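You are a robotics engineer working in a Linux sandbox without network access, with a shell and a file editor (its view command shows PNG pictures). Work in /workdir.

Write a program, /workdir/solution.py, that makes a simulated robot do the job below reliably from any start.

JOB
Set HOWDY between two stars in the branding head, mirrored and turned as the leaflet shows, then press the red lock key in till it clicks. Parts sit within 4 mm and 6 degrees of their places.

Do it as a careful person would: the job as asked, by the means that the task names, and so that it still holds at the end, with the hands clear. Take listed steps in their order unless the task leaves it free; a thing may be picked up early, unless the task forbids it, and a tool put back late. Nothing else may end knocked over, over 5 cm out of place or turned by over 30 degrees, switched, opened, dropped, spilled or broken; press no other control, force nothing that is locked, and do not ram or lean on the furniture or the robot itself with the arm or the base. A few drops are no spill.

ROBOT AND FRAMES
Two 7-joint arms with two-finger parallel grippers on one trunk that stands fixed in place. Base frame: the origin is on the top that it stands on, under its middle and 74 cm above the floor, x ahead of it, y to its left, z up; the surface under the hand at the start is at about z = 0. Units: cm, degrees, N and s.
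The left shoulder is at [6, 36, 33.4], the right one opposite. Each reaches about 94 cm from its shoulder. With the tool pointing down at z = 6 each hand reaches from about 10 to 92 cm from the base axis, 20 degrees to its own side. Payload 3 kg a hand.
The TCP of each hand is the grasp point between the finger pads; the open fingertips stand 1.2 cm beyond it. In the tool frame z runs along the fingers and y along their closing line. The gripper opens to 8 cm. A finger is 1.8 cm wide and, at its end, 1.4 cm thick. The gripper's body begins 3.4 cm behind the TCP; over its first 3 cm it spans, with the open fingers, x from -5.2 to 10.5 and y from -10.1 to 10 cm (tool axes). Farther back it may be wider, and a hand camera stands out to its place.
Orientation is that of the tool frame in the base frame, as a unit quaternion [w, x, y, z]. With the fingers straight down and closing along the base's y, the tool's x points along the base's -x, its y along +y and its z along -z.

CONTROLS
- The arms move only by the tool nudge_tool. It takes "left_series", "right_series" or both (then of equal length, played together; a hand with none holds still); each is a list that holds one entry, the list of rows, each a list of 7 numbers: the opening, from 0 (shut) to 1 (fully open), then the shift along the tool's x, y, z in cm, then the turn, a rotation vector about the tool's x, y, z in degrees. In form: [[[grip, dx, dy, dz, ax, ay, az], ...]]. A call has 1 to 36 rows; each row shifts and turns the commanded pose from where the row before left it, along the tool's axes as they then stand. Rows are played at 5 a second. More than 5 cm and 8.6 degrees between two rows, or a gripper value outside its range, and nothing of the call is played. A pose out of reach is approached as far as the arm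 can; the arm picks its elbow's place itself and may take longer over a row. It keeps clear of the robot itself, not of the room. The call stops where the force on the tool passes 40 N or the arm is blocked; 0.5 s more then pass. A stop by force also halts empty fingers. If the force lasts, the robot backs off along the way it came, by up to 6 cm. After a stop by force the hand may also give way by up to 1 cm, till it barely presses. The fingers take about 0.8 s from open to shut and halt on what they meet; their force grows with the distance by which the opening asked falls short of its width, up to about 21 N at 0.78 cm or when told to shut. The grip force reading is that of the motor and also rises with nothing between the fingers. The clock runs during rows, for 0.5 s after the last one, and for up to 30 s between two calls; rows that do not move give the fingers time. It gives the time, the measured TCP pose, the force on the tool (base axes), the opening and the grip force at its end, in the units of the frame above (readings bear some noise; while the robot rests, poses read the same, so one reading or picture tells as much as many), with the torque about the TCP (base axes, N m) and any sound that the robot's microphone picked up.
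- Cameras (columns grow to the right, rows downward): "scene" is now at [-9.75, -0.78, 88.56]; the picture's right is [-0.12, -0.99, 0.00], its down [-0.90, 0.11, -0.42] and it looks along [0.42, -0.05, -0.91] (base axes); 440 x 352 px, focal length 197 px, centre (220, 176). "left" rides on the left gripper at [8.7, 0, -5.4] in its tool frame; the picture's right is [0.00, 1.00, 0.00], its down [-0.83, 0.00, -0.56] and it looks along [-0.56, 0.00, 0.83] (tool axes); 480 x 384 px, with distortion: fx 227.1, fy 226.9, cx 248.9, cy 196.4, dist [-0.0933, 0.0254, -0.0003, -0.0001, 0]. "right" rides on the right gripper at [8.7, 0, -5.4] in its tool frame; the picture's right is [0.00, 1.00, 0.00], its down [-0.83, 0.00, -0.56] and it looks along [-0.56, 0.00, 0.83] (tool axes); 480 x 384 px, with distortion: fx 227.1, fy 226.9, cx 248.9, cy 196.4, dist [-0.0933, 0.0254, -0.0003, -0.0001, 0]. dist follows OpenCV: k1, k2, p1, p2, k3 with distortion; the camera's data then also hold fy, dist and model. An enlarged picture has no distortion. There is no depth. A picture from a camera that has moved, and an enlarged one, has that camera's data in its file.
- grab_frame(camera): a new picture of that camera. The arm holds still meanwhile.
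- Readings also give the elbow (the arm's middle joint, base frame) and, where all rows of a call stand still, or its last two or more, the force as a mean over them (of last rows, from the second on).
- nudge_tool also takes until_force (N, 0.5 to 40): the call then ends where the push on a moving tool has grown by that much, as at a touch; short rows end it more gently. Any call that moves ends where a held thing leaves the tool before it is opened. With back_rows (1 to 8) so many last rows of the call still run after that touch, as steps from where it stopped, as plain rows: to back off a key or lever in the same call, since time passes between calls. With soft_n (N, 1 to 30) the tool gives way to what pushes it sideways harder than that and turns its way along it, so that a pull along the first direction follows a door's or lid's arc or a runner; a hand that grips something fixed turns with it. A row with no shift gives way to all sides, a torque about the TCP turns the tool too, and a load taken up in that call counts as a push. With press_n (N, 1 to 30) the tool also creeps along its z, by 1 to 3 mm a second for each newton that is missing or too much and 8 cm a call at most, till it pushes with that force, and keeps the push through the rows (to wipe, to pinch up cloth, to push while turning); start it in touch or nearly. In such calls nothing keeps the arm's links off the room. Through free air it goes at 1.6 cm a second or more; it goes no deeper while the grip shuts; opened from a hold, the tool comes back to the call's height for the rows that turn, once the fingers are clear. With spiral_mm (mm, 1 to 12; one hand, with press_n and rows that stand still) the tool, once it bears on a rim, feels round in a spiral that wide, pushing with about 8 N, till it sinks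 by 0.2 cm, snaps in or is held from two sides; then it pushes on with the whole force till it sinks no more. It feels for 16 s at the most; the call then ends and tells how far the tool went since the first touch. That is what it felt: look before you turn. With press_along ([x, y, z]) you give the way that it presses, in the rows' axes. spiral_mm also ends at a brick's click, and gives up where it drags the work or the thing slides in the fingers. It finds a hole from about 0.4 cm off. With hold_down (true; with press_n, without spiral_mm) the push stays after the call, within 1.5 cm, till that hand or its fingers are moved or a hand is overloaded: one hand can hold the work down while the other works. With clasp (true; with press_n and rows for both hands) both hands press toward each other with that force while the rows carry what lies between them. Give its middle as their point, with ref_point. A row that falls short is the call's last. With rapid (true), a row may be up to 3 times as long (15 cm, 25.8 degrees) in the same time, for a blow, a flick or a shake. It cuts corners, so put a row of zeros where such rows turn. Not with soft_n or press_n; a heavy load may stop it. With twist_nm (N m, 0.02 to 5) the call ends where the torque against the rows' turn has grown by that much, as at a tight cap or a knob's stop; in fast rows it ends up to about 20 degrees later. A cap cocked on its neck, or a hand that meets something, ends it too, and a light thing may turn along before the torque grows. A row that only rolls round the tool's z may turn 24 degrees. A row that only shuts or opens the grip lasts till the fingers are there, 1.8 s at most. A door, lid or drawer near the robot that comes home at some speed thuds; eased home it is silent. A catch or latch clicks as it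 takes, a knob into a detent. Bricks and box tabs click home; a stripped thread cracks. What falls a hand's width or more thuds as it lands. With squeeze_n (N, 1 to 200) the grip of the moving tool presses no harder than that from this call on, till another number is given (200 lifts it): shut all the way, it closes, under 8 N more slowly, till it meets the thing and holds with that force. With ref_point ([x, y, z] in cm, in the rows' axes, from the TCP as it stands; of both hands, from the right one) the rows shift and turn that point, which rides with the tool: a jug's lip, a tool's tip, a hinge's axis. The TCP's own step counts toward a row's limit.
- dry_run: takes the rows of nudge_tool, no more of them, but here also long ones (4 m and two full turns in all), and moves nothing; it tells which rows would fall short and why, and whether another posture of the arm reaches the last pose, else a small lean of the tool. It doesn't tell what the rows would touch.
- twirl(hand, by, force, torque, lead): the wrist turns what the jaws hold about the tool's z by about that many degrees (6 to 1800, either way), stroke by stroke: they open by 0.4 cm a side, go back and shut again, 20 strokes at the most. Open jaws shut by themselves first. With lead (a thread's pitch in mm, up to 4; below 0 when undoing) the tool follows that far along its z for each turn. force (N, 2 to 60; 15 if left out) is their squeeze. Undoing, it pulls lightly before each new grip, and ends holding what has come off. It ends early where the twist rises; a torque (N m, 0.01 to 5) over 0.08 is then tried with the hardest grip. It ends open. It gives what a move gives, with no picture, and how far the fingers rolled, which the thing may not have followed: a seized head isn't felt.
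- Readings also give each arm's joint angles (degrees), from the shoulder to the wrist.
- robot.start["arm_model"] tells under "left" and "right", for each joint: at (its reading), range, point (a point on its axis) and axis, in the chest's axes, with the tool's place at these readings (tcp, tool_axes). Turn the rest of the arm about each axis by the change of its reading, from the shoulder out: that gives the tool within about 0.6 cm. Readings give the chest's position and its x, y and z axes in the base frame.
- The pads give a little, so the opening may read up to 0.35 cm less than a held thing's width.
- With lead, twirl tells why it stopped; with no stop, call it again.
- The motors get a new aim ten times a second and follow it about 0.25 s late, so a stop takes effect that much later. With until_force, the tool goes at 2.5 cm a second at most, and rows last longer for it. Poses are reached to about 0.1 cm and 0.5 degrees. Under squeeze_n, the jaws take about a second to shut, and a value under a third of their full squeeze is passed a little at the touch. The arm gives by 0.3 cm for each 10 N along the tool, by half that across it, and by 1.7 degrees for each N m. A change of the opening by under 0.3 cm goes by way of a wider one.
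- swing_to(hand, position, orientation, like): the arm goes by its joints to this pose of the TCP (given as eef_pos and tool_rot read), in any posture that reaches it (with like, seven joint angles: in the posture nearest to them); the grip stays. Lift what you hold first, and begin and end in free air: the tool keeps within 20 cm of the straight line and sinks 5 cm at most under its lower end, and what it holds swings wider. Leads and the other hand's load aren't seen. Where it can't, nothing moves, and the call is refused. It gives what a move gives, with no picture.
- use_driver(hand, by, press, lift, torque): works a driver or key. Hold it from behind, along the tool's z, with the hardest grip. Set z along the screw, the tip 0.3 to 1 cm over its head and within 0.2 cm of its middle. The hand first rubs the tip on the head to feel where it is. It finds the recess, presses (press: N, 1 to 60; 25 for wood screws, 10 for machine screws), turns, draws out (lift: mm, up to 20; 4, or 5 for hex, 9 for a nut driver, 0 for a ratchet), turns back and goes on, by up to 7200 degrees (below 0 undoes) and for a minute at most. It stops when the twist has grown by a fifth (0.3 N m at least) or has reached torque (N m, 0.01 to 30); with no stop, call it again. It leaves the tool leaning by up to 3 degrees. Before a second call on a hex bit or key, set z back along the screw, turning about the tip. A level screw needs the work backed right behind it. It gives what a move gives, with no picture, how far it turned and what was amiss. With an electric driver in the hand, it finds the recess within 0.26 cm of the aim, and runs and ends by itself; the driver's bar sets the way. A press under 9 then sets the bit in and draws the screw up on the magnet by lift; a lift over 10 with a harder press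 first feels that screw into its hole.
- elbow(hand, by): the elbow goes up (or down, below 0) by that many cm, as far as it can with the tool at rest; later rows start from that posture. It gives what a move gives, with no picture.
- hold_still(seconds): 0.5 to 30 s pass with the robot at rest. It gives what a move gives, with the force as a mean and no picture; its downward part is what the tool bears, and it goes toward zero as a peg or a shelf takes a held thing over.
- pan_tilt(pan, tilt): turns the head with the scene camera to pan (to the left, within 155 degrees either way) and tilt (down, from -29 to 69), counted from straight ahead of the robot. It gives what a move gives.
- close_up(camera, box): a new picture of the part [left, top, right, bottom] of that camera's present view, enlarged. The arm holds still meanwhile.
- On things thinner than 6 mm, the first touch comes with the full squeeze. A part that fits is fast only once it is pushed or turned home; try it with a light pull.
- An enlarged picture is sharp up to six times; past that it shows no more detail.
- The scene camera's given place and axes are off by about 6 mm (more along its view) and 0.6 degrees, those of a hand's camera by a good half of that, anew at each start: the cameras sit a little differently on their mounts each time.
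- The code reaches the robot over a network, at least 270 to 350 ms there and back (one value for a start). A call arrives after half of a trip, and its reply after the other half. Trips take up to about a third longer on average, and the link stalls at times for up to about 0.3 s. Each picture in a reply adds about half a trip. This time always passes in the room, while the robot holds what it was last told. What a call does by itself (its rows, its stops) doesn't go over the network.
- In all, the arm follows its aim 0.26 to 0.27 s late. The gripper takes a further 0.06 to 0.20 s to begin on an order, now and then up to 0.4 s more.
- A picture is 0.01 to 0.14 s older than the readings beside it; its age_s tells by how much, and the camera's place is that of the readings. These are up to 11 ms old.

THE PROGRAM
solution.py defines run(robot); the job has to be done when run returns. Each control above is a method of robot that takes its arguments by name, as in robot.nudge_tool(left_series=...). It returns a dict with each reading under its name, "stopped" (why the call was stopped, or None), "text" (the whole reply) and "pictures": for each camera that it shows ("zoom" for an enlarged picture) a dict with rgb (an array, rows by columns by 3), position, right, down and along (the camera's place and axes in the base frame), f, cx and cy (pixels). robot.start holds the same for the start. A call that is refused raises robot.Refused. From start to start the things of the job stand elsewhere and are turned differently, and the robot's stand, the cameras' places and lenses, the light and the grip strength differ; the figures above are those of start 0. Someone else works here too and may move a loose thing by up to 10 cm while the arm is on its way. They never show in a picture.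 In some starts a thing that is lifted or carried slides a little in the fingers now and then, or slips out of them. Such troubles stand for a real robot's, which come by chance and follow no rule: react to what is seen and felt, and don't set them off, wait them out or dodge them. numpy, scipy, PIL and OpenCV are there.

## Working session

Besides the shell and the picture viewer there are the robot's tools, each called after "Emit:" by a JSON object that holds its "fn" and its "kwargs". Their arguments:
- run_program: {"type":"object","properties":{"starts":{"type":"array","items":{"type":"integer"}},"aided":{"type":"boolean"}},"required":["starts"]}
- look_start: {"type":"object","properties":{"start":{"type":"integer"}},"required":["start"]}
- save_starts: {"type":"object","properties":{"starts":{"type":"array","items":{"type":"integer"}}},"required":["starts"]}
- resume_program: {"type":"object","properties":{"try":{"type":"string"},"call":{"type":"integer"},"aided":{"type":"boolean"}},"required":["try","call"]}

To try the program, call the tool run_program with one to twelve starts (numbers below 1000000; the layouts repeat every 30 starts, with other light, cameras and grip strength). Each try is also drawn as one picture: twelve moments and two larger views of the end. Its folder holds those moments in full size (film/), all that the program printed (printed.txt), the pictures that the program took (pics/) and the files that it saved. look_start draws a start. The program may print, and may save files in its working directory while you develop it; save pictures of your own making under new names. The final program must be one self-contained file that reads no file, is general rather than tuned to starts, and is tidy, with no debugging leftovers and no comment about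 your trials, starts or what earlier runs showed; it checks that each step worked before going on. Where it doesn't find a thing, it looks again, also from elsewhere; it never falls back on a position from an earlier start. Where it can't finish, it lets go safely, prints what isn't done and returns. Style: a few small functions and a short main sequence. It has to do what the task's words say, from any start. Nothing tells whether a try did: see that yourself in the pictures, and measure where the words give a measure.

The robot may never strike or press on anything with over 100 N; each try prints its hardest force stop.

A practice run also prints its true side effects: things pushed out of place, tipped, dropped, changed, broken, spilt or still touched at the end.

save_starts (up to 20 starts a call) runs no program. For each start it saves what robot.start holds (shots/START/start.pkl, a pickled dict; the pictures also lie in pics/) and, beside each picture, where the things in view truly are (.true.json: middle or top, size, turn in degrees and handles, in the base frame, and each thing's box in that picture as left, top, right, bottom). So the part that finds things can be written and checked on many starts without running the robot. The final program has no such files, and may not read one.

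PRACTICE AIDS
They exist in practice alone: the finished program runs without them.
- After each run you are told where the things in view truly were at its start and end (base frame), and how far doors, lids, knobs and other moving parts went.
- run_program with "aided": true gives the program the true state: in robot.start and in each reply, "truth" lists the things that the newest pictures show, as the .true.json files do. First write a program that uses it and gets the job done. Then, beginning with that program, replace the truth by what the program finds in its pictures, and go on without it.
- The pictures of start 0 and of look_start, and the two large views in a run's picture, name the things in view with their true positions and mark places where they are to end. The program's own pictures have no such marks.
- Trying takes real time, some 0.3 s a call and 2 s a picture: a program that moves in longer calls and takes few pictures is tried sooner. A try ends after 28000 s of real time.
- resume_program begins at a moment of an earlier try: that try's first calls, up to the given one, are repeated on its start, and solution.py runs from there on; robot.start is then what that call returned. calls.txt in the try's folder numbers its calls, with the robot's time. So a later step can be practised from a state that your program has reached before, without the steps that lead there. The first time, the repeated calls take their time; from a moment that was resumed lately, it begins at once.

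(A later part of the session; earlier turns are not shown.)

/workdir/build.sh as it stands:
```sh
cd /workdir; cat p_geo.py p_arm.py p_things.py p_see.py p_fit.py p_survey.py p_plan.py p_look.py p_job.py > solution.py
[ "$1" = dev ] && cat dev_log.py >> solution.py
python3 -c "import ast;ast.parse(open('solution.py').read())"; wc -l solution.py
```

```bash
cd /workdir && cat p_look.py p_job.py dev_log.py
```

```text
# ---------------------------------------------------------------- looking about

SURE, LIKELY = 0.72, 0.6
CAMERA_TILT = 34


def in_sight(bench, eyes, point):
    """Whether neither an arm's foot nor a tall thing stands between each eye and the point."""
    lines = np.linspace(eyes, point, 12)[:-1]
    gaps = [box_distance(lines, *box) for box in bench.walls]
    for arm in bench.arms:
        gaps += [norm(lines - ball, axis=2) - radius for ball, radius in zip(arm.chain.balls(arm.home[None])[0, :6], RADII)]
    return np.min(gaps, (0, 1)) > 0


def aim_camera(bench, arms, point, yaws, tilt, distances):
    """Bring a camera to the easiest of these views of a point. Gives its arm and yaw, or None."""
    choices, options = lattice(yaws, distances), []
    for arm in arms:
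        tools = np.array([shift(*point) @ tool_axes(yaw, CAMERA_TILT - tilt) @ shift(*-apply(arm.mount, [(0, 0, far)])[0])
                          for yaw, far in choices])
        postures, costs = arm.postures(tools)
        costs += choices[:, 1] / 15 + 1.5 * arm.parked
        costs[~in_sight(bench, (tools @ arm.mount)[:, :3, 3], point)] = np.inf
        options += [(cost, arm, yaw, posture) for cost, (yaw, _), posture in zip(costs, choices, postures)]
    for cost, arm, yaw, posture in sorted(options, key=lambda option: option[0])[:3]:
        with suppress(Setback):
            if np.isfinite(cost):
                arm.swing(posture)
                return arm, yaw
    return None


def overview(bench):
    """Pictures of the whole table from high above, from slightly other places each time."""
    bench.walls[1:] = [(shift(70, 0, 13), (56, 200, 26))]
    views, aside = [], RANDOM.uniform(-3, 3)
    for arm in sorted(bench.arms, key=lambda arm: arm.parked):
        for y in np.array([48, 24, 0]) * arm.side + aside:
            tool = shift(36, y, 42) @ tool_axes(0, 28) @ shift(*-arm.mount[:3, 3])
            postures, costs = arm.postures(tool[None])
            if np.isfinite(costs[0]):
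                arm.swing(postures[0])
                arm.set_grip(8)
                views += [arm.look((x, y, 1), 35) for x in (20, 43)]
    return views


def calibrate(bench, arm):
    """Find how the camera truly sits on the hand, and where the head is, from several views of the head."""
    middle, along, views = (bench.head @ shift(z=HEAD[2]))[:3, 3], bearing(bench.head[:, 0]), []
    for yaw, tilt, far in ((0, 35, 19), (45, 10, 38), (90, 20, 24), (135, 25, 32), (180, 35, 19)):
        if aim_camera(bench, [arm], middle, along + yaw + np.array([-10, 0, 10]), tilt, [far, far + 4]):
            views.append(arm.look(middle, 22))

    def place(numbers, view):
        moved = motion(numbers[:, 6:] @ np.eye(6)[[0, 1, 5]])
        return view.frame @ inv(motion(numbers[:, :6])) @ inv(view.frame) @ bench.head @ moved

    spread = (0.3, 0.3, 0.6, 0.4, 0.4, 0.4, 0.5, 0.5, 2)
    numbers, scores = fit(views, outline('head'), place, spread, smears=(0.4, 0.2, *FINE), count=300)
    if len(views) < 3 or scores.min() < 0.5:
        raise Setback(f'the {arm.name} camera did not see the head where it was expected')
    bench.head = bench.head @ motion(numbers[0, 6:] @ np.eye(6)[[0, 1, 5]])
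    arm.correction, arm.calibrated = arm.correction @ motion(numbers[0, :6]), True


def walk_round(bench, point):
    """Slanting close pictures of a point from one side after the other."""
    yaws = np.arange(0, 360, 15) + RANDOM.uniform(0, 15)
    while len(yaws) and (aimed := aim_camera(bench, bench.arms, point, yaws, 48, (24, 30, 40, 55))):
        arm, yaw = aimed
        yaws = yaws[np.abs((yaws - yaw + 180) % 360 - 180) > 40]
        yield arm.look(point, 9)


def inspect(bench, point, reach, kinds):
    """The part within reach of a point, or None. One whose face is hidden is taken for one of the kinds."""
    views, part, score = [], None, 0
    guess = likely_keys if 'key' in kinds else legible_types
    for view in walk_round(bench, point):
        views.append(view)
        if len(views) > 1 and (guesses := guess(views, point, reach)):
            part, score = best_fit(views, guesses)
            if score > SURE:
                break
    if len(views) > 1 and score < LIKELY and 'key' not in kinds and bench.is_own_ground(point):
        part, score = best_fit(views, illegible_types(views, point, reach, kinds))
    return part if score > LIKELY else None


def is_seated(views, kind, slot, within):
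    """Whether the pictures show the top of such a part in that slot."""
    top = outline(kind)[outline(kind)[:, 0, 2] > 0.9]
    fits = [fit_frame(views, top, slot @ shift(x), (0.15, 0.1, 0.15, 0, 0, 2), slot) for x in (0, -0.5, 0.5)]
    frame, score = max(fits, key=lambda found: found[1])
    way, twist = gap(slot, frame)
    return score > 0.5 and norm(way[:2]) < within and abs(way[2]) < 0.5 and norm(twist) < 5


def head_in(views, head, spread):
    """The head's frame as the pictures show it near the given one."""
    head, score = fit_frame(views, outline('head'), head, (spread, spread, 0, 0, 0, 4 * spread))
    if score < 0.45:
        raise Setback('the head is not where it was')
    return head


def check_row(bench):
    """Look at the head from two sides, and count the parts that sit in their slots."""
    middle, views = (bench.head @ shift(z=HEAD[2]))[:3, 3], []
    for yaws in ((60, 90, 120), (-20, 0, 20, 160, 180, 200)):
        if aimed := aim_camera(bench, bench.arms, middle, bearing(bench.head[:, 0]) + np.array(yaws), 20, [26, 32]):
            views.append(aimed[0].look(middle, 21))
    bench.head, bench.seated = head_in(views, bench.head, 0.4), []
    for kind in ORDER:
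        if not is_seated(views, kind, bench.slots(kind)[0], 0.45):
            break
        bench.seated.append(kind)


def missing(bench):
    kinds = list(ORDER[len(bench.seated):])
    for part in bench.loose:
        if part.kind in kinds:
            kinds.remove(part.kind)
    return kinds


def is_new(bench, point, apart):
    """Whether a point is apart from the known loose parts and not in the row."""
    in_row = bench.seated and box_distance(point, *bench.row()) < 0.3
    return not in_row and all(norm((part.middle - point)[:2]) > apart for part in bench.loose)


def list_parts(bench, views):
    """Read the standing types in the overview, then look closely at red and brassy spots till all is found."""
    found = [spot for view in views for spot in spots(view) if bench.may_hold_part(spot[0])]
    read = [read_face(view, shift(*point[:2], 2.7), 1.6) for point, _, view in found]
    bench.loose, tried = [], []
    for part, match in sorted(read, key=lambda pair: -pair[1]):
        if match > 0.84 and is_new(bench, part.middle, 1.6):
            bench.loose.append(part)
    for wanted, colour, least in ((['key'], (0, 1, 0), 0.4), (STROKES, (0, -1, 1), 0.06)):
        ranked = sorted((not bench.is_own_ground(point), -excess @ colour, *point[:2])
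                        for point, excess, _ in found if excess @ colour > least)
        for point in np.array([(x, y, 1.4) for *_, x, y in ranked[:16]]):
            kinds = [kind for kind in missing(bench) if kind in wanted]
            if kinds and is_new(bench, point, 2.4) and all(norm(point - other) > 2 for other in tried):
                tried.append(point)
                part = inspect(bench, point, 2.2, kinds)
                if part and is_new(bench, part.middle, 1.3):
                    bench.loose.append(part)


def survey(bench):
    """Find the head, the leaflet, the bare table, the parts already set and those still loose."""
    views = overview(bench)
    first_time = bench.head is None
    bench.head, bench.clutter = find_head(views), bare_table(views)
    if first_time:
        bench.centre_line = bench.head[1, 3]
    bench.walls[1:] = [(find_leaflet(views) @ turn('x', -27) @ shift(0, 5, 15), (46, 14, 34))]
    bench.walls += [(shift(50, bench.centre_line + side, 13), (40, 40, 26)) for side in (-80, 80)]
    for arm in sorted(bench.arms, key=lambda arm: arm.parked):
        if not arm.calibrated:
            calibrate(bench, arm)
    if not first_time:
        check_row(bench)
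    list_parts(bench, views)


# ---------------------------------------------------------------- handling

def relocate(part, view, spread):
    """Correct a resting part's frame from a close picture."""
    frame, score = fit_frame([view], outline(part.kind), part.frame, (spread, spread, 0, 0, 0, 10 * spread))
    if score < 0.55:
        raise Setback(f'the {part.kind} is not where it was')
    part.frame = frame


def check_hold(arm):
    if not arm.holds:
        raise Setback('the part slipped out of the fingers')


def take(part, way):
    """Home in on the part by sight, grip it and lift it."""
    arm, span = way.arm, part.span(way.grip[:3, 1])
    arm.swing(way.above_start)
    arm.set_grip(span + PLAY)
    for spread, height in ((0.25, 3), (0.12, 1.5)):
        relocate(part, arm.look(part.middle, 7), spread)
        arm.settle(shift(z=height) @ part.frame @ way.grip, 0.1)
    arm.settle(part.frame @ way.grip, 0.1, step=0.4)
    arm.way_back = way.above_start, arm.tcp
    if not part.size[np.abs(way.grip[:3, 1]) > 0.1].min() - 0.45 < arm.set_grip(0) < span + 0.3:
        arm.release()
        raise Setback(f'the fingers did not close on the {part.kind} as they should')
    arm.rise(HOVER)
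    check_hold(arm)


def put_down(arm, above, tool):
    """Carry what the hand holds to a posture, lower it till it touches near that tool frame, and let go."""
    arm.swing(above)
    check_hold(arm)
    if arm.move(shift(z=2.5) @ tool, until_force=4):
        arm.move(shift(z=-0.5) @ tool, 0.2, until_force=2.5)
    arm.release()


def in_hand(arm, part, grip):
    """The tool's frame in that of the part which it holds in about that grip, as a picture shows it."""
    check_hold(arm)
    tool = arm.tcp
    expected = tool @ inv(grip)
    views = [arm.look(expected[:3, 3], 6)]
    for spread in ((0.06, 0.08, 0.15, 0, 3, 0), (0.4, 0.2, 0.45, 0, 9, 0)):
        frame, score = fit_frame(views, outline(part.kind), expected, spread, tool)
        if score > SURE:
            break
    if score < 0.55:
        raise Setback(f'the {part.kind} does not sit in the fingers as it should')
    return inv(frame) @ tool


def enter(arm, part, planned, entry):
    """Line the part up over the channel and lower it in."""
    for aside in (0, 0.07, -0.07, 0.14, -0.14):
        for _ in range(2):
            grip = in_hand(arm, part, planned)
            arm.settle(entry @ shift(0, aside, 2.8) @ grip)
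        arm.move(entry @ shift(0, aside, 0.15) @ grip, 0.2, until_force=8)
        if (arm.tcp @ inv(grip))[2, 3] - entry[2, 3] < 0.45:
            return
        arm.rise(2)
    raise Setback(f'the {part.kind} does not go into the channel')


def seen_from_above(bench, arm, frame):
    """A frame that belongs to the head, as the camera of the hand above it shows it."""
    under = (arm.tcp @ arm.mount)[:3, 3] * (1, 1, 0) + (0, 0, HEAD[2])
    view = arm.look(0.4 * under + 0.6 * frame[:3, 3], 19)
    return head_in([view], bench.head, 0.15) @ inv(bench.head) @ frame


def seat(bench, part, way):
    """Set the held part into the channel, slide it against the row and see that it sits there."""
    arm, along = way.arm, bench.head[:3, 0] * (part.kind != 'key')
    arm.swing(way.above_goal)
    slot = seen_from_above(bench, arm, way.goal)
    enter(arm, part, way.grip, shift(*0.8 * along) @ slot)
    home = shift(*-1.2 * along) @ arm.tcp
    for _ in range(3):
        if arm.move(home, 0.06, until_force=3.5):
            break
    arm.release()
    if not is_seated([arm.look(slot[:3, 3], 7)], part.kind, slot, 0.35):
        raise Setback(f'the {part.kind} does not sit in its slot')


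def set_next(bench):
    """Set the next part of the row; one that lies badly is first stood up or moved to a better place."""
    kind = ORDER[len(bench.seated)]
    part = next((part for part in bench.loose if part.kind == kind), None)
    bench.loose = [other for other in bench.loose if other is not part]
    for _ in range(6):
        part = part and inspect(bench, part.middle, 1, [kind])
        if not part or part.kind != kind:
            raise Setback(f'the {kind} was not found')
        way, last = next_carry(bench, part)
        take(part, way)
        if last:
            seat(bench, part, way)
            bench.seated.append(kind)
            return
        put_down(way.arm, way.above_goal, way.goal @ way.grip)
        part = settled(kind, way.goal)
    raise Setback(f'the {kind} could not be stood up')


def clicked(bench):
    return any(word in arm.sounds for arm in bench.arms for word in ('snap', 'click'))


def lock(bench):
    """Press on the key with the shut fingertips till it clicks."""
    check_row(bench)
    if len(bench.seated) < len(ORDER):
        raise Setback('the row is not complete')
    top = bench.slots('key')[0] @ shift(z=1.7)
    tools = np.array([top @ tool_axes(yaw) @ shift(z=-FINGERTIP) for yaw in range(0, 360, 90)])
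    options = [(cost + arm.parked, arm, posture, tool) for arm in bench.arms
               for posture, cost, tool in zip(*arm.postures(tools, HOVER), tools)]
    _, arm, posture, tool = min(options, key=lambda option: option[0])
    arm.swing(posture)
    arm.set_grip(0)
    tool = seen_from_above(bench, arm, tool)
    arm.settle(shift(z=0.8) @ tool)
    for force in (8, 8, 10):
        arm.move(shift(z=-1.5) @ tool, 0.1, until_force=force)
        if clicked(bench):
            break
    arm.rise(HOVER)
    if not clicked(bench):
        raise Setback('the key did not click')


def clear_hands(bench):
    """Lift both hands out of the work, put back what they still hold and park them."""
    for arm in bench.arms:
        if not arm.parked:
            arm.rise_to(37 if bench.head is None else 14)
        if arm.holds:
            put_down(arm, *arm.way_back)
    for arm in sorted(bench.arms, key=lambda arm: -arm.side * arm.tcp[1, 3]):
        if not arm.parked:
            arm.swing(arm.home)


def run(robot):
    bench = Bench(robot)
    for _ in range(ATTEMPTS):
        try:
            clear_hands(bench)
            survey(bench)
            while len(bench.seated) < len(ORDER):
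                set_next(bench)
            lock(bench)
            break
        except (Setback, robot.Refused) as setback:
            print('Looking again, since', setback)
    with suppress(Setback, robot.Refused):
        clear_hands(bench)
    if clicked(bench) and len(bench.seated) == len(ORDER):
        print('Done: the row is set and the key has clicked.')
    else:
        print('Not done:', *(f'set the {kind},' for kind in ORDER[len(bench.seated):]), 'press the key home.')


# ---- dev only
import pickle, time, traceback
np.set_printoptions(precision=2,suppress=True,linewidth=170)
LOG=open('log.txt','w'); SHEET=[]; STATE={}; KEEP=[]
def log(*a):
    print('%5.0f'%max([x.state['time'] for x in STATE['b'].arms] if 'b' in STATE else [0]),*a,file=LOG,flush=True)
def overlay(v,kind,frame,text):
    im=v.picture['rgb'].copy(); P=outline(kind) if isinstance(kind,str) else kind
    facing=(P[:,2:]*(apply(inv(frame),[v.eye])-P[:,0])[:,None]).sum(2).max(1)>0
    for u in np.clip(v.project(apply(frame,P[facing,0])),-999,999): cv2.circle(im,tuple(np.round(u*8).astype(int).tolist()),12,(0,255,255),-1,cv2.LINE_AA,3)
    im=cv2.resize(im,(260,208),interpolation=cv2.INTER_AREA); cv2.putText(im,text,(3,14),0,.45,(255,255,0),1,cv2.LINE_AA); SHEET.append(im)
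def wrap(name,after=None,before=None,owner=None):
    f=getattr(owner,name) if owner else globals()[name]
    def g(*a,**k):
        if before: before(*a,**k)
        r=f(*a,**k)
        if after: after(r,*a,**k)
        return r
    setattr(owner,name,g) if owner else globals().__setitem__(name,g)
def who():
    return [s.name for s in traceback.extract_stack() if s.name not in('g','who','<lambda>','<listcomp>','ff','refined')][-1]
def ff(r,views,kind,frame,spread,*a,**k):
    w=who()
    if w=='best_fit': return
    g=gap(frame,r[0]); log('  ',w,'s %.2f'%r[1],g[0],g[1].round(1),'#%d'%len(SHEET)); overlay(views[-1],kind,r[0],'%d %s %.2f'%(len(SHEET),w,r[1]))
    KEEP.append((w,[(v.picture,v.arm.correction) for v in views],kind,frame,spread,a,r))
def bf(r,views,guesses):
    log('   best_fit',len(views),len(guesses),r[0].kind,'s %.2f'%r[1],r[0].middle,r[0].frame[2,:3].round(),'%.0f'%bearing(r[0].frame[:,0]),'#%d'%len(SHEET))
    overlay(views[-1],r[0].kind,r[0].frame,'%d insp %.2f'%(len(SHEET),r[1]))
    KEEP.append(('best_fit',[(v.picture,v.arm.correction) for v in views],[(g.kind,g.frame) for g in guesses],(r[0].kind,r[0].frame,r[1])))
def cal(r,views,_,place,spread,**k):
    if len(spread)==9:
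        log('cal',r[0][0],r[1]); KEEP.append(('cal',[(v.picture,v.arm.correction) for v in views],STATE['b'].head,r))
        for v in views[::4]: overlay(v,'head',place(r[0],v)[0],'%d cal'%len(SHEET))
wrap('inspect',lambda r,b,p,reach,k:log('   inspect',p,reach,k,'->',r and r.kind))
def wr(b,p):
    for v in _wr(b,p):
        yield v
        STATE['last']=v
_wr=walk_round; walk_round=wr
def lt(r,views,p,reach):
    if not r: log('   illegible',len(views),'#%d'%len(SHEET)); overlay(views[-1],'O',shift(*p)@FACE_DOWN,'%d none'%len(SHEET)); KEEP.append(('none',[(v.picture,v.arm.correction) for v in views],p,reach))
wrap('legible_types',lt)
wrap('fit_frame',ff); wrap('best_fit',bf); wrap('fit',cal)
wrap('__init__',lambda r,b,robot:STATE.update(b=b),owner=Bench)
wrap('overview',lambda r,b:KEEP.append(('tiles',[(v.picture,v.arm.name) for v in r])))
wrap('list_parts',lambda r,b,v:log('parts',[(p.kind,*p.middle[:2].round(1).tolist(),round(p.frame[2,2])) for p in b.loose],'seated',len(b.seated),'head',b.head[:2,3],'%.1f'%bearing(b.head[:,0])))
wrap('next_carry',lambda r,b,p:log('PLAN',p.kind,r[0].arm.name,'cost %.1f'%r[0].cost,'last',r[1],r[0].goal[:3,3],'lean %.0f'%np.degrees(np.arcsin((p.frame@r[0].grip)[2,0])),'grip',r[0].grip[:3,3],r[0].above_start.round()))
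def mv(r,a,goal,step=3,**k):
    if a.state['stopped'] or step<0.3: log('     move',a.name,k,'step',step,'left',goal[:3,3]-a.tcp[:3,3],'F',a.read('wrist_force'),str(a.state['stopped'])[:40],a.state.get('heard') or '')
wrap('move',mv,owner=Arm)
wrap('set_grip',lambda r,a,o:log('     grip',r) if o==0 else 0,owner=Arm)
wrap('call',lambda r,a,c,**k:log('HEARD',c,a.state['heard']) if a.state.get('heard') else 0,owner=Arm)
wrap('__init__',lambda r,s,*a:log('SETBACK',*a),owner=Setback)
def sw(r,a,goal):
    d=np.abs(a.joints-goal).max()
    if d>15: log('   swing off by %.0f'%d,a.joints.round(),goal.round())
wrap('swing',sw,owner=Arm)
_run=run
def run(robot):
    t0=time.time()
    try: _run(robot)
    except Exception: print(traceback.format_exc()[-900:])
    print('real %.0f s, sim %.0f s'%(time.time()-t0,max(a.state['time'] for a in STATE['b'].arms)))
    for n in range(0,len(SHEET),36):
        I=SHEET[n:n+36]; I=I+[I[0]*0]*(-len(I)%6); cv2.imwrite('sheet%d.jpg'%(n//36),np.vstack([np.hstack(I[i:i+6]) for i in range(0,len(I),6)])[...,::-1])
    for k in KEEP:
        for pic,_ in k[1]:
            if isinstance(pic['rgb'],np.ndarray) and pic['rgb'].ndim==3: pic['rgb']=cv2.imencode('.jpg',pic['rgb'],[1,95])[1]
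    pickle.dump(KEEP,open('keep.pkl','wb'))
```

```bash
cd /workdir; ls runs | tail -30; cat t_lib.py t_plan.py t_sheet.py t_map.py; cp p_*.py bak1/ 2>/dev/null; sh build.sh dev
```

```text
019_start0
019_start1
019_start2
019_start5
020_start13
021_start1
021_start10
021_start14
021_start17
021_start22
021_start23
021_start24
021_start26
021_start28
021_start4
021_start8
021_start9
022_start153
022_start156
022_start159
022_start162
022_start164
022_start165
022_start166
022_start172
022_start173
022_start176
022_start177
022_start178
023_start164
exec(''.join(open(f).read() for f in('p_geo.py','p_arm.py','p_things.py','p_see.py','p_fit.py','p_survey.py','p_plan.py','p_look.py','p_job.py','dev_truth.py')))
import pickle,glob,time,sys
from types import SimpleNamespace as NS
LAY=pickle.load(open('layouts.pkl','rb'))
def tiles():
    for f in sorted(glob.glob('runs/00[689]*/data.pkl')+glob.glob('runs/01[01]*/data.pkl')):
        d=pickle.load(open(f,'rb')); n=int(f.split('start')[1].split('/')[0])
        yield n,[View(e['pic'],NS(correction=np.eye(4))) for e in d['log'] if e['tag']=='tile'],LAY[n%30]

CAL=pickle.load(open('cal0.pkl','rb'))
def closeups():
    for f in sorted(glob.glob('runs/00[89]*/data.pkl')):
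        d=pickle.load(open(f,'rb')); G={}
        for e in d['log']:
            if e['tag']!='tile' and (f,e['hand']) in CAL:
                t=e['tag'][1]; G.setdefault((t['name'],tuple(t['centre']),e['hand']),(t,[]))[1].append((e['tag'][0],View(e['pic'],NS(correction=CAL[f,e['hand']]))))
        for k,(t,V) in G.items(): yield f,k[2],t,V
def overlay(v,kind,frame,size=224):
    im=v.picture['rgb'].copy(); P=outline(kind)
    facing=(P[:,2:]*(apply(inv(frame),[v.eye])-P[:,0])[:,None]).sum(2).max(1)>0
    for u in v.project(apply(frame,P[facing,0])): cv2.circle(im,tuple(np.round(u*8).astype(int)),14,(0,255,255),-1,cv2.LINE_AA,3)
    return cv2.resize(im,(size*5//4,size),interpolation=cv2.INTER_AREA)
def sheet(I,c,out='pics/a.png'):
    I=I+[I[0]*0]*(-len(I)%c); cv2.imwrite(out,np.vstack([np.hstack(I[i:i+c]) for i in range(0,len(I),c)])[...,::-1])
def unpk(p,c,*_):
    p=dict(p); p['rgb']=cv2.imdecode(p['rgb'],1); return View(p,NS(correction=c))
def things(pat='runs/021*/views.pkl'):
    for f in sorted(glob.glob(pat)):
        D=pickle.load(open(f,'rb'))
        for t,point,V in D['things']: yield D['layout'],t,point,[unpk(*v) for v in V]
import sys,os; MODE=os.environ.get("MODE")
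exec(''.join(open(f).read() for f in('p_geo.py','p_arm.py','p_things.py','p_see.py','p_plan.py','dev_truth.py')))
import pickle,time
class R: pass
L=pickle.load(open('layouts.pkl','rb'))
for k in (map(int,sys.argv[1:]) if sys.argv[1:] else range(30)):
    r=R(); r.start=pickle.load(open(f'shots/{k}/start.pkl','rb')); b=Bench(r); truth_bench(b,L[k]); t0=time.time(); out=[]
    for kind in ORDER:
        p=next(p for p in b.loose if p.kind==kind); b.loose.remove(p); o=kind+('*' if p.frame[2,2]<.5 else '')+':'
        for i in range(4):
            try: w,n=next_carry(b,p)
            except Setback: w=None
            if not w: o+='FAIL(%.0f,%.0f)'%tuple(p.frame[:2,3]); break
            lean=np.degrees(np.arcsin((p.frame@w.grip)[2,0]))
            o+='%s%s%.1f%s%s '%('~' if np.abs(w.grip[:3,1]).max()<.99 else '',w.arm.name[0],w.cost,'' if abs(lean)<1 else '/%d'%round(lean),'!' if max(abs(w.above_start[4]),abs(w.above_goal[4]))>100 else '@' if w.above_start[1]>60 and w.above_start[3]>140 else '')
            for q0,q1 in((w.arm.home,w.above_start),(w.above_start,w.above_goal),(w.above_goal,w.arm.home)):
                st=w.arm.state,w.arm.other.state; w.arm.state={w.arm.name+'_joint angles':q0}; w.arm.other.state={w.arm.other.name+'_joint angles':w.arm.other.home}
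                rt=w.arm.route(q1,True); o+='X' if rt is None else 'v' if len(rt)>2 else ''; w.arm.state,w.arm.other.state=st
            p=settled(p.kind,w.goal)
            if n==1: break
        b.seated.append(kind); out.append(o)
    print(k,'%.0fs'%(time.time()-t0),''.join(out),flush=True)
import cv2,sys,numpy as np
run=sys.argv[1]; I=[]
for a in sys.argv[2:]:
    for n in range(int(a.split('-')[0]),int(a.split('-')[-1])+1):
        S=cv2.imread(f'runs/{run}/sheet{n//36}.jpg'); r,c=divmod(n%36,6); I.append(S[r*208:r*208+208,c*260:c*260+260])
I+=[I[0]*0]*(-len(I)%6); cv2.imwrite('pics/a.png',np.vstack([np.hstack(I[i:i+6]) for i in range(0,len(I),6)]))
exec(open('t_lib.py').read())
def overviews(run):
    K=pickle.load(open(run+'/keep.pkl','rb'))
    return [[unpk(p,np.eye(4)) for p,n in k[1]] for k in K if k[0]=='tiles']
def draw(V,S=10):
    cells=np.dstack([*np.indices((60*S,132*S))/S+MAP_CORNER[:,None,None],np.full((60*S,132*S),1.0)])
    ins=np.array([v.inset(cells) for v in V]); lay=np.array([sample(v.picture['rgb'],v.project(cells)) for v in V])
    im=(lay[(ins.argmax(0),*np.indices(ins.shape[1:]))]*(ins.max(0)>0)[...,None]).astype('u1')[::-1,::-1].copy()
    for v in V:
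        for p,e,_ in spots(v):
            if e@(0,-1,1)>0.06 or e[1]>0.4:
                u=(int(132*S-(p[1]-MAP_CORNER[1])*S),int(60*S-(p[0]-MAP_CORNER[0])*S)); cv2.circle(im,u,18,(0,255,0) if e[1]<.4 else (0,255,255),1)
    return im
if __name__=='__main__':
    I=[draw(overviews('runs/'+a.split(':')[0])[int(a.split(':')[1])]) for a in sys.argv[1:]]; cv2.imwrite('pics/a.png',np.vstack(I)[...,::-1])
1323 solution.py
```

```bash
cd /workdir && ls shots/0 shots/0/pics; python3 -c "
import json
d=json.load(open('shots/0/pics/000_scene.true.json'))
print(json.dumps(d)[:5000])
"; cat dev_truth.py | head -60
```

```text
shots/0:
pics
start.pkl

shots/0/pics:
000_left.json
000_left.png
000_left.true.json
000_right.json
000_right.png
000_right.true.json
000_scene.json
000_scene.png
000_scene.true.json
{"time_s": 0.0, "things": [{"name": "branding head", "centre": [39.6, -2.0, 1.4], "size": [18.0, 20.8, 2.7], "yaw": -90.0, "tilt": 0, "foot_top_z": [0.0, 2.7], "box": [192, 144, 230, 184]}, {"name": "star type", "centre": [21.0, 1.4, 1.2], "size": [2.2, 2.0, 2.3], "yaw": -24.0, "tilt": 0, "foot_top_z": [0.0, 2.3], "box": [203, 194, 209, 201]}, {"name": "letter y type", "centre": [48.1, -14.7, 1.2], "size": [1.4, 2.0, 2.3], "yaw": 34.0, "tilt": 0, "foot_top_z": [0.0, 2.3]}, {"name": "letter w type", "centre": [37.5, -20.9, 2.0], "size": [2.4, 2.0, 2.3], "yaw": -34.0, "tilt": 0, "foot_top_z": [0.8, 3.1]}, {"name": "letter o type", "centre": [46.4, -20.3, 1.2], "size": [1.9, 2.0, 2.3], "yaw": 174.0, "tilt": 0, "foot_top_z": [0.0, 2.3]}, {"name": "star type", "centre": [18.9, 20.8, 1.2], "size": [2.2, 2.0, 2.3], "yaw": -105.0, "tilt": 0, "foot_top_z": [0.0, 2.3], "box": [161, 204, 168, 210]}, {"name": "howdy hat brand leaflet", "centre": [64.4, 3.4, 13.3], "size": [42.0, 19.3, 26.5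], "yaw": -90.0, "tilt": 0, "foot_top_z": [0.0, 26.5], "box": [141, 75, 234, 144]}, {"name": "type board", "centre": [31.4, -25.6, 0.4], "size": [17.0, 15.0, 0.8], "yaw": -95.0, "tilt": 0, "foot_top_z": [0.0, 0.8], "box": [239, 158, 277, 187]}, {"name": "type board", "centre": [32.8, 19.7, 0.4], "size": [17.0, 15.0, 0.8], "yaw": -102.0, "tilt": 0, "foot_top_z": [0.0, 0.8], "box": [146, 165, 186, 196]}]}

# ---- dev only
np.set_printoptions(precision=2,suppress=True,linewidth=170)
def kind_of(t):
    n=t['name']
    return 'star' if n=='star type' else 'key' if n=='lock key' else n[7].upper() if n.endswith(' type') else None
def truth_bench(bench,T,rng=np.random.default_rng(0)):
    m=np.ones(MAP_SHAPE,'u1'); m[[0,-1]]=0; m[:,[0,-1]]=0; bench.loose=[]
    for t in T:
        F=shift(*t['centre'][:2])@turn('z',t['yaw']); k=kind_of(t)
        c=(apply(F,np.array([(1,1,0),(1,-1,0),(-1,-1,0),(-1,1,0)])*t['size']/2)[:,:2]-MAP_CORNER)*MAP_SCALE
        if t['name']=='branding head': bench.head=F@shift(0,-7.6)
        cv2.fillPoly(m,[np.round(c[:,::-1]).astype('i4')],0)
        if 'leaflet' in t['name']: bench.walls.append((F@shift(0,-9.65)@turn('x',-27)@shift(0,5,15),(46,14,34)))
        if k:
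            p=Part(k,shift(z=t['centre'][2])@F)
            if t['tilt']:
                h=t['foot_top_z'][1]-t['foot_top_z'][0]
                p.frame=p.frame@(turn('x',90*rng.choice([-1,1])) if abs(h-2)<0.04 else turn('y',90*rng.choice([-1,1])))
                p.frame[2,3]=p.span(p.frame[2,:3])/2
            bench.loose.append(p)
    bench.centre_line=bench.head[1,3]
    for s in(-1,1): cv2.circle(m,(int((36*s+66)*4),12),40,0,-1)
    bench.clutter=cv2.distanceTransform(m,cv2.DIST_L2,5)/MAP_SCALE
    bench.walls+=[(shift(50,bench.head[1,3]+s,13),(40,40,26)) for s in(-80,80)]
def yaw_of(f): return bearing(f[:,0])
```

```bash
cd /workdir && python3 -c "
import pickle,numpy as np
L=pickle.load(open('layouts.pkl','rb'))
for k in range(30):
    T=L[k]; h=[t for t in T if t['name']=='branding head'][0]; l=[t for t in T if 'leaflet' in t['name']][0]
    a=np.radians(h['yaw']); hc=np.array(h['centre'][:2])-7.6*np.array([-np.sin(a),np.cos(a)])
    a=np.radians(l['yaw']); lf=np.array(l['centre'][:2])-9.65*np.array([-np.sin(a),np.cos(a)])
    P=np.array([t['centre'][:2] for t in T if t['name'].endswith(' type') or t['name']=='lock key'])
    print(k,'head',hc.round(1),h['yaw'],'leaf front',lf.round(1),l['yaw'],l['size'],'parts x',P[:,0].min(),P[:,0].max(),'y-c',(P[:,1]-hc[1]).min().round(1),(P[:,1]-hc[1]).max().round(1), sorted(set(t['name'] for t in T if not (t['name'].endswith(' type') or t['name'] in('lock key','branding head','type board') or 'leaflet' in t['name']))))
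"; ls runs/022_start162 runs/022_start162/film; grep -n "SETBACK" runs/022_start162/log.txt | head
```

```text
0 head [32. -2.] -90.0 leaf front [54.8  3.4] -90.0 [42.0, 19.3, 26.5] parts x 18.9 48.1 y-c -18.9 26.0 ['bead board', 'gold wheel bead', 'orange barrel bead', 'pink cube bead', 'red round bead', 'sample hat pin', 'teal barrel bead']
1 head [31.7 -1.3] -95.0 leaf front [54.4 -4.5] -90.0 [42.0, 19.3, 26.5] parts x 17.3 45.0 y-c -36.6 25.8 ['bead board', 'gold wheel bead', 'orange barrel bead', 'pink cube bead', 'red round bead', 'sample hat pin', 'teal barrel bead']
2 head [ 34.1 -16.2] 2.0 leaf front [50.3  1.2] -83.0 [42.0, 19.3, 26.5] parts x 15.8 46.0 y-c -24.7 41.3 ['bead board', 'gold wheel bead', 'orange barrel bead', 'pink cube bead', 'red round bead', 'sample hat pin', 'teal barrel bead']
3 head [31.4 15.2] -89.0 leaf front [53.3 23.6] -93.0 [42.0, 19.3, 26.5] parts x 12.0 47.9 y-c -28.5 33.0 ['bead board', 'red round bead', 'sample hat pin']
4 head [ 30.3 -13.5] -85.0 leaf front [54.4 -9.2] -94.0 [42.0, 19.3, 26.5] parts x 20.0 44.6 y-c -31.7 35.0 ['bead board', 'gold wheel bead', 'orange barrel bead', 'pink cube bead', 'red round bead', 'sample hat pin', 'teal barrel bead']
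5 head [33.1  0.6] 88.0 leaf front [55.3 -2. ] -89.0 [42.0, 19.3, 26.5] parts x 25.6 51.7 y-c -37.1 25.1 ['bead board', 'gold wheel bead', 'orange barrel bead', 'pink cube bead', 'red round bead', 'sample hat pin', 'teal barrel bead']
6 head [32.2 -1.2] -89.0 leaf front [54.7 -1.8] -89.0 [42.0, 19.3, 26.5] parts x 15.7 44.4 y-c -20.0 34.2 ['bead board', 'gold wheel bead', 'orange barrel bead', 'pink cube bead', 'red round bead', 'sample hat pin', 'teal barrel bead']
7 head [ 33.  -13.1] -87.0 leaf front [ 54.9 -12. ] -87.0 [42.0, 19.3, 26.5] parts x 18.3 39.4 y-c -36.0 37.9 ['bead board', 'gold wheel bead', 'orange barrel bead', 'pink cube bead', 'red round bead', 'sample hat pin', 'teal barrel bead']
8 head [33.9  0.6] 2.0 leaf front [54.   3.3] -95.0 [42.0, 19.3, 26.5] parts x 19.2 47.9 y-c -22.9 34.2 ['bead board', 'gold wheel bead', 'orange barrel bead', 'red round bead', 'sample hat pin']
9 head [31.1 -0.4] -87.0 leaf front [54.  -0.9] -96.0 [42.0, 19.3, 26.5] parts x 10.0 47.6 y-c -32.9 26.1 ['bead board', 'gold wheel bead', 'orange barrel bead', 'pink cube bead', 'red round bead', 'sample hat pin', 'teal barrel bead']
10 head [ 32. -12.] -90.0 leaf front [ 53.8 -24.7] -84.0 [42.0, 19.3, 26.5] parts x 16.8 48.3 y-c -29.6 36.2 ['bare hat pin', 'bead board', 'gold wheel bead', 'orange barrel bead', 'pink cube bead', 'red round bead', 'sample hat pin', 'teal barrel bead']
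11 head [29.8  2.9] -91.0 leaf front [52.9  4.5] -93.0 [42.0, 19.3, 26.5] parts x 17.2 48.1 y-c -31.8 27.8 ['bead board', 'gold wheel bead', 'orange barrel bead', 'pink cube bead', 'red round bead', 'sample hat pin', 'teal barrel bead']
12 head [32.8  5.8] -94.0 leaf front [55.4  5.9] -86.0 [42.0, 19.3, 26.5] parts x 14.3 45.5 y-c -32.6 39.5 ['bead board', 'gold wheel bead', 'orange barrel bead', 'red round bead', 'sample hat pin']
13 head [31.8  6.5] -90.0 leaf front [53.   6.2] -94.0 [42.0, 19.3, 26.5] parts x 19.5 44.4 y-c -35.4 29.2 ['bead board', 'gold wheel bead', 'orange barrel bead', 'red round bead', 'sample hat pin']
14 head [32.5  0.5] -90.0 leaf front [54.2 -0.1] -88.0 [42.0, 19.3, 26.5] parts x 13.5 49.8 y-c -20.8 25.6 ['bead board', 'gold wheel bead', 'orange barrel bead', 'pink cube bead', 'red round bead', 'sample hat pin', 'teal barrel bead']
15 head [31.5 11.2] -95.0 leaf front [54.5  9.6] -89.0 [42.0, 19.3, 26.5] parts x 19.5 50.3 y-c -34.3 27.5 ['bead board', 'gold wheel bead', 'orange barrel bead', 'red round bead', 'sample hat pin']
16 head [32.  8.] -90.0 leaf front [53.6 -3.4] -96.0 [42.0, 19.3, 26.5] parts x 15.2 45.9 y-c -23.2 35.9 ['bead board', 'gold wheel bead', 'orange barrel bead', 'red round bead', 'sample hat pin']
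17 head [30.9  5.5] -80.0 leaf front [56.6  0.4] -89.0 [42.0, 19.3, 26.5] parts x 22.0 41.3 y-c -30.9 39.7 ['bare hat pin', 'bead board', 'gold wheel bead', 'orange barrel bead', 'red round bead', 'sample hat pin']
18 head [32.1 -4.1] -93.0 leaf front [53.8 -3.7] -89.0 [42.0, 19.3, 26.5] parts x 15.6 49.5 y-c -29.4 29.8 ['bead board', 'gold wheel bead', 'orange barrel bead', 'pink cube bead', 'red round bead', 'sample hat pin', 'teal barrel bead']
19 head [32.9  9.2] -85.0 leaf front [56.   2.9] -91.0 [42.0, 19.3, 26.5] parts x 18.0 42.4 y-c -38.9 28.9 ['bead board', 'gold wheel bead', 'orange barrel bead', 'red round bead', 'sample hat pin']
20 head [32.9 -6.2] -89.0 leaf front [53.9 -2.5] -93.0 [42.0, 19.3, 26.5] parts x 21.8 44.7 y-c -31.4 28.3 ['bead board', 'gold wheel bead', 'orange barrel bead', 'pink cube bead', 'red round bead', 'sample hat pin', 'teal barrel bead']
21 head [32.6 10.1] -88.0 leaf front [55.3  2.4] -95.0 [42.0, 19.3, 26.5] parts x 17.5 46.6 y-c -36.2 25.6 ['bead board', 'gold wheel bead', 'orange barrel bead', 'red round bead', 'sample hat pin', 'teal barrel bead']
22 head [32.5 -1.2] -90.0 leaf front [53.5 -1.4] -93.0 [42.0, 19.3, 26.5] parts x 12.3 51.0 y-c -25.8 26.9 ['bead board', 'gold wheel bead', 'orange barrel bead', 'pink cube bead', 'red round bead', 'sample hat pin', 'teal barrel bead']
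23 head [36.  -4.4] 92.0 leaf front [ 51.9 -11.9] -89.0 [42.0, 19.3, 26.5] parts x 21.4 45.7 y-c -36.6 34.4 ['bead board', 'gold wheel bead', 'orange barrel bead', 'pink cube bead', 'red round bead', 'sample hat pin', 'teal barrel bead']
24 head [31.8  3.5] -94.0 leaf front [53.8  8.9] -95.0 [42.0, 19.3, 26.5] parts x 18.7 46.1 y-c -31.9 26.9 ['bead board', 'gold wheel bead', 'orange barrel bead', 'pink cube bead', 'red round bead', 'sample hat pin', 'teal barrel bead']
25 head [ 32. -12.] -90.0 leaf front [ 54.8 -16.8] -90.0 [42.0, 19.3, 26.5] parts x 16.5 46.4 y-c -26.8 30.6 ['bare hat pin', 'bead board', 'gold wheel bead', 'orange barrel bead', 'pink cube bead', 'red round bead', 'sample hat pin', 'teal barrel bead']
26 head [31.6  9.5] -91.0 leaf front [52.5 -3.9] -91.0 [42.0, 19.3, 26.5] parts x 13.5 49.9 y-c -26.0 28.7 ['bead board', 'gold wheel bead', 'orange barrel bead', 'red round bead', 'sample hat pin']
27 head [32.  10.6] -95.0 leaf front [54.1 14.9] -86.0 [42.0, 19.3, 26.5] parts x 20.4 51.4 y-c -39.6 28.2 ['bead board', 'gold wheel bead', 'orange barrel bead', 'red round bead', 'sample hat pin']
28 head [32.  3.] -90.0 leaf front [55.7  9. ] -87.0 [42.0, 19.3, 26.5] parts x 15.9 45.4 y-c -33.2 26.7 ['bead board', 'gold wheel bead', 'orange barrel bead', 'pink cube bead', 'red round bead', 'sample hat pin', 'teal barrel bead']
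29 head [32.9 -3.8] -85.0 leaf front [55.2 -4.3] -93.0 [42.0, 19.3, 26.5] parts x 18.8 39.9 y-c -20.6 30.9 ['bead board', 'gold wheel bead', 'orange barrel bead', 'pink cube bead', 'red round bead', 'sample hat pin', 'teal barrel bead']
runs/022_start162:
calls.txt
film
film.png
keep.pkl
log.txt
pics
printed.txt
sheet0.jpg
sheet1.jpg
sheet10.jpg
sheet11.jpg
sheet12.jpg
sheet13.jpg
sheet14.jpg
sheet15.jpg
sheet16.jpg
sheet17.jpg
sheet18.jpg
sheet19.jpg
sheet2.jpg
sheet20.jpg
sheet3.jpg
sheet4.jpg
sheet5.jpg
sheet6.jpg
sheet7.jpg
sheet8.jpg
sheet9.jpg
solution.py

runs/022_start162/film:
00_0s.png
01_77s.png
02_149s.png
03_301s.png
04_606s.png
05_939s.png
06_1156s.png
07_1616s.png
08_2214s.png
09_2875s.png
10_3189s.png
11_3648s.png
19:  181 SETBACK the star is not where it was
59:  366 SETBACK the left arm stopped (left hand): the held thing left the tool; the commanded pose is now the measured one
89:  500 SETBACK the left arm stopped short
170:  902 SETBACK the right arm stopped (right hand): the held thing left the tool; the commanded pose is now the measured one
198: 1020 SETBACK the right arm stopped (right hand): the held thing left the tool; the commanded pose is now the measured one
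242: 1178 SETBACK the D is out of reach
287: 1351 SETBACK the D is out of reach
330: 1511 SETBACK the D is out of reach
375: 1682 SETBACK the D is out of reach
419: 1858 SETBACK the D is out of reach
```

```bash
cd /workdir && python3 t_map.py 022_start162:1 022_start172:2
```

```text
(no output)
```

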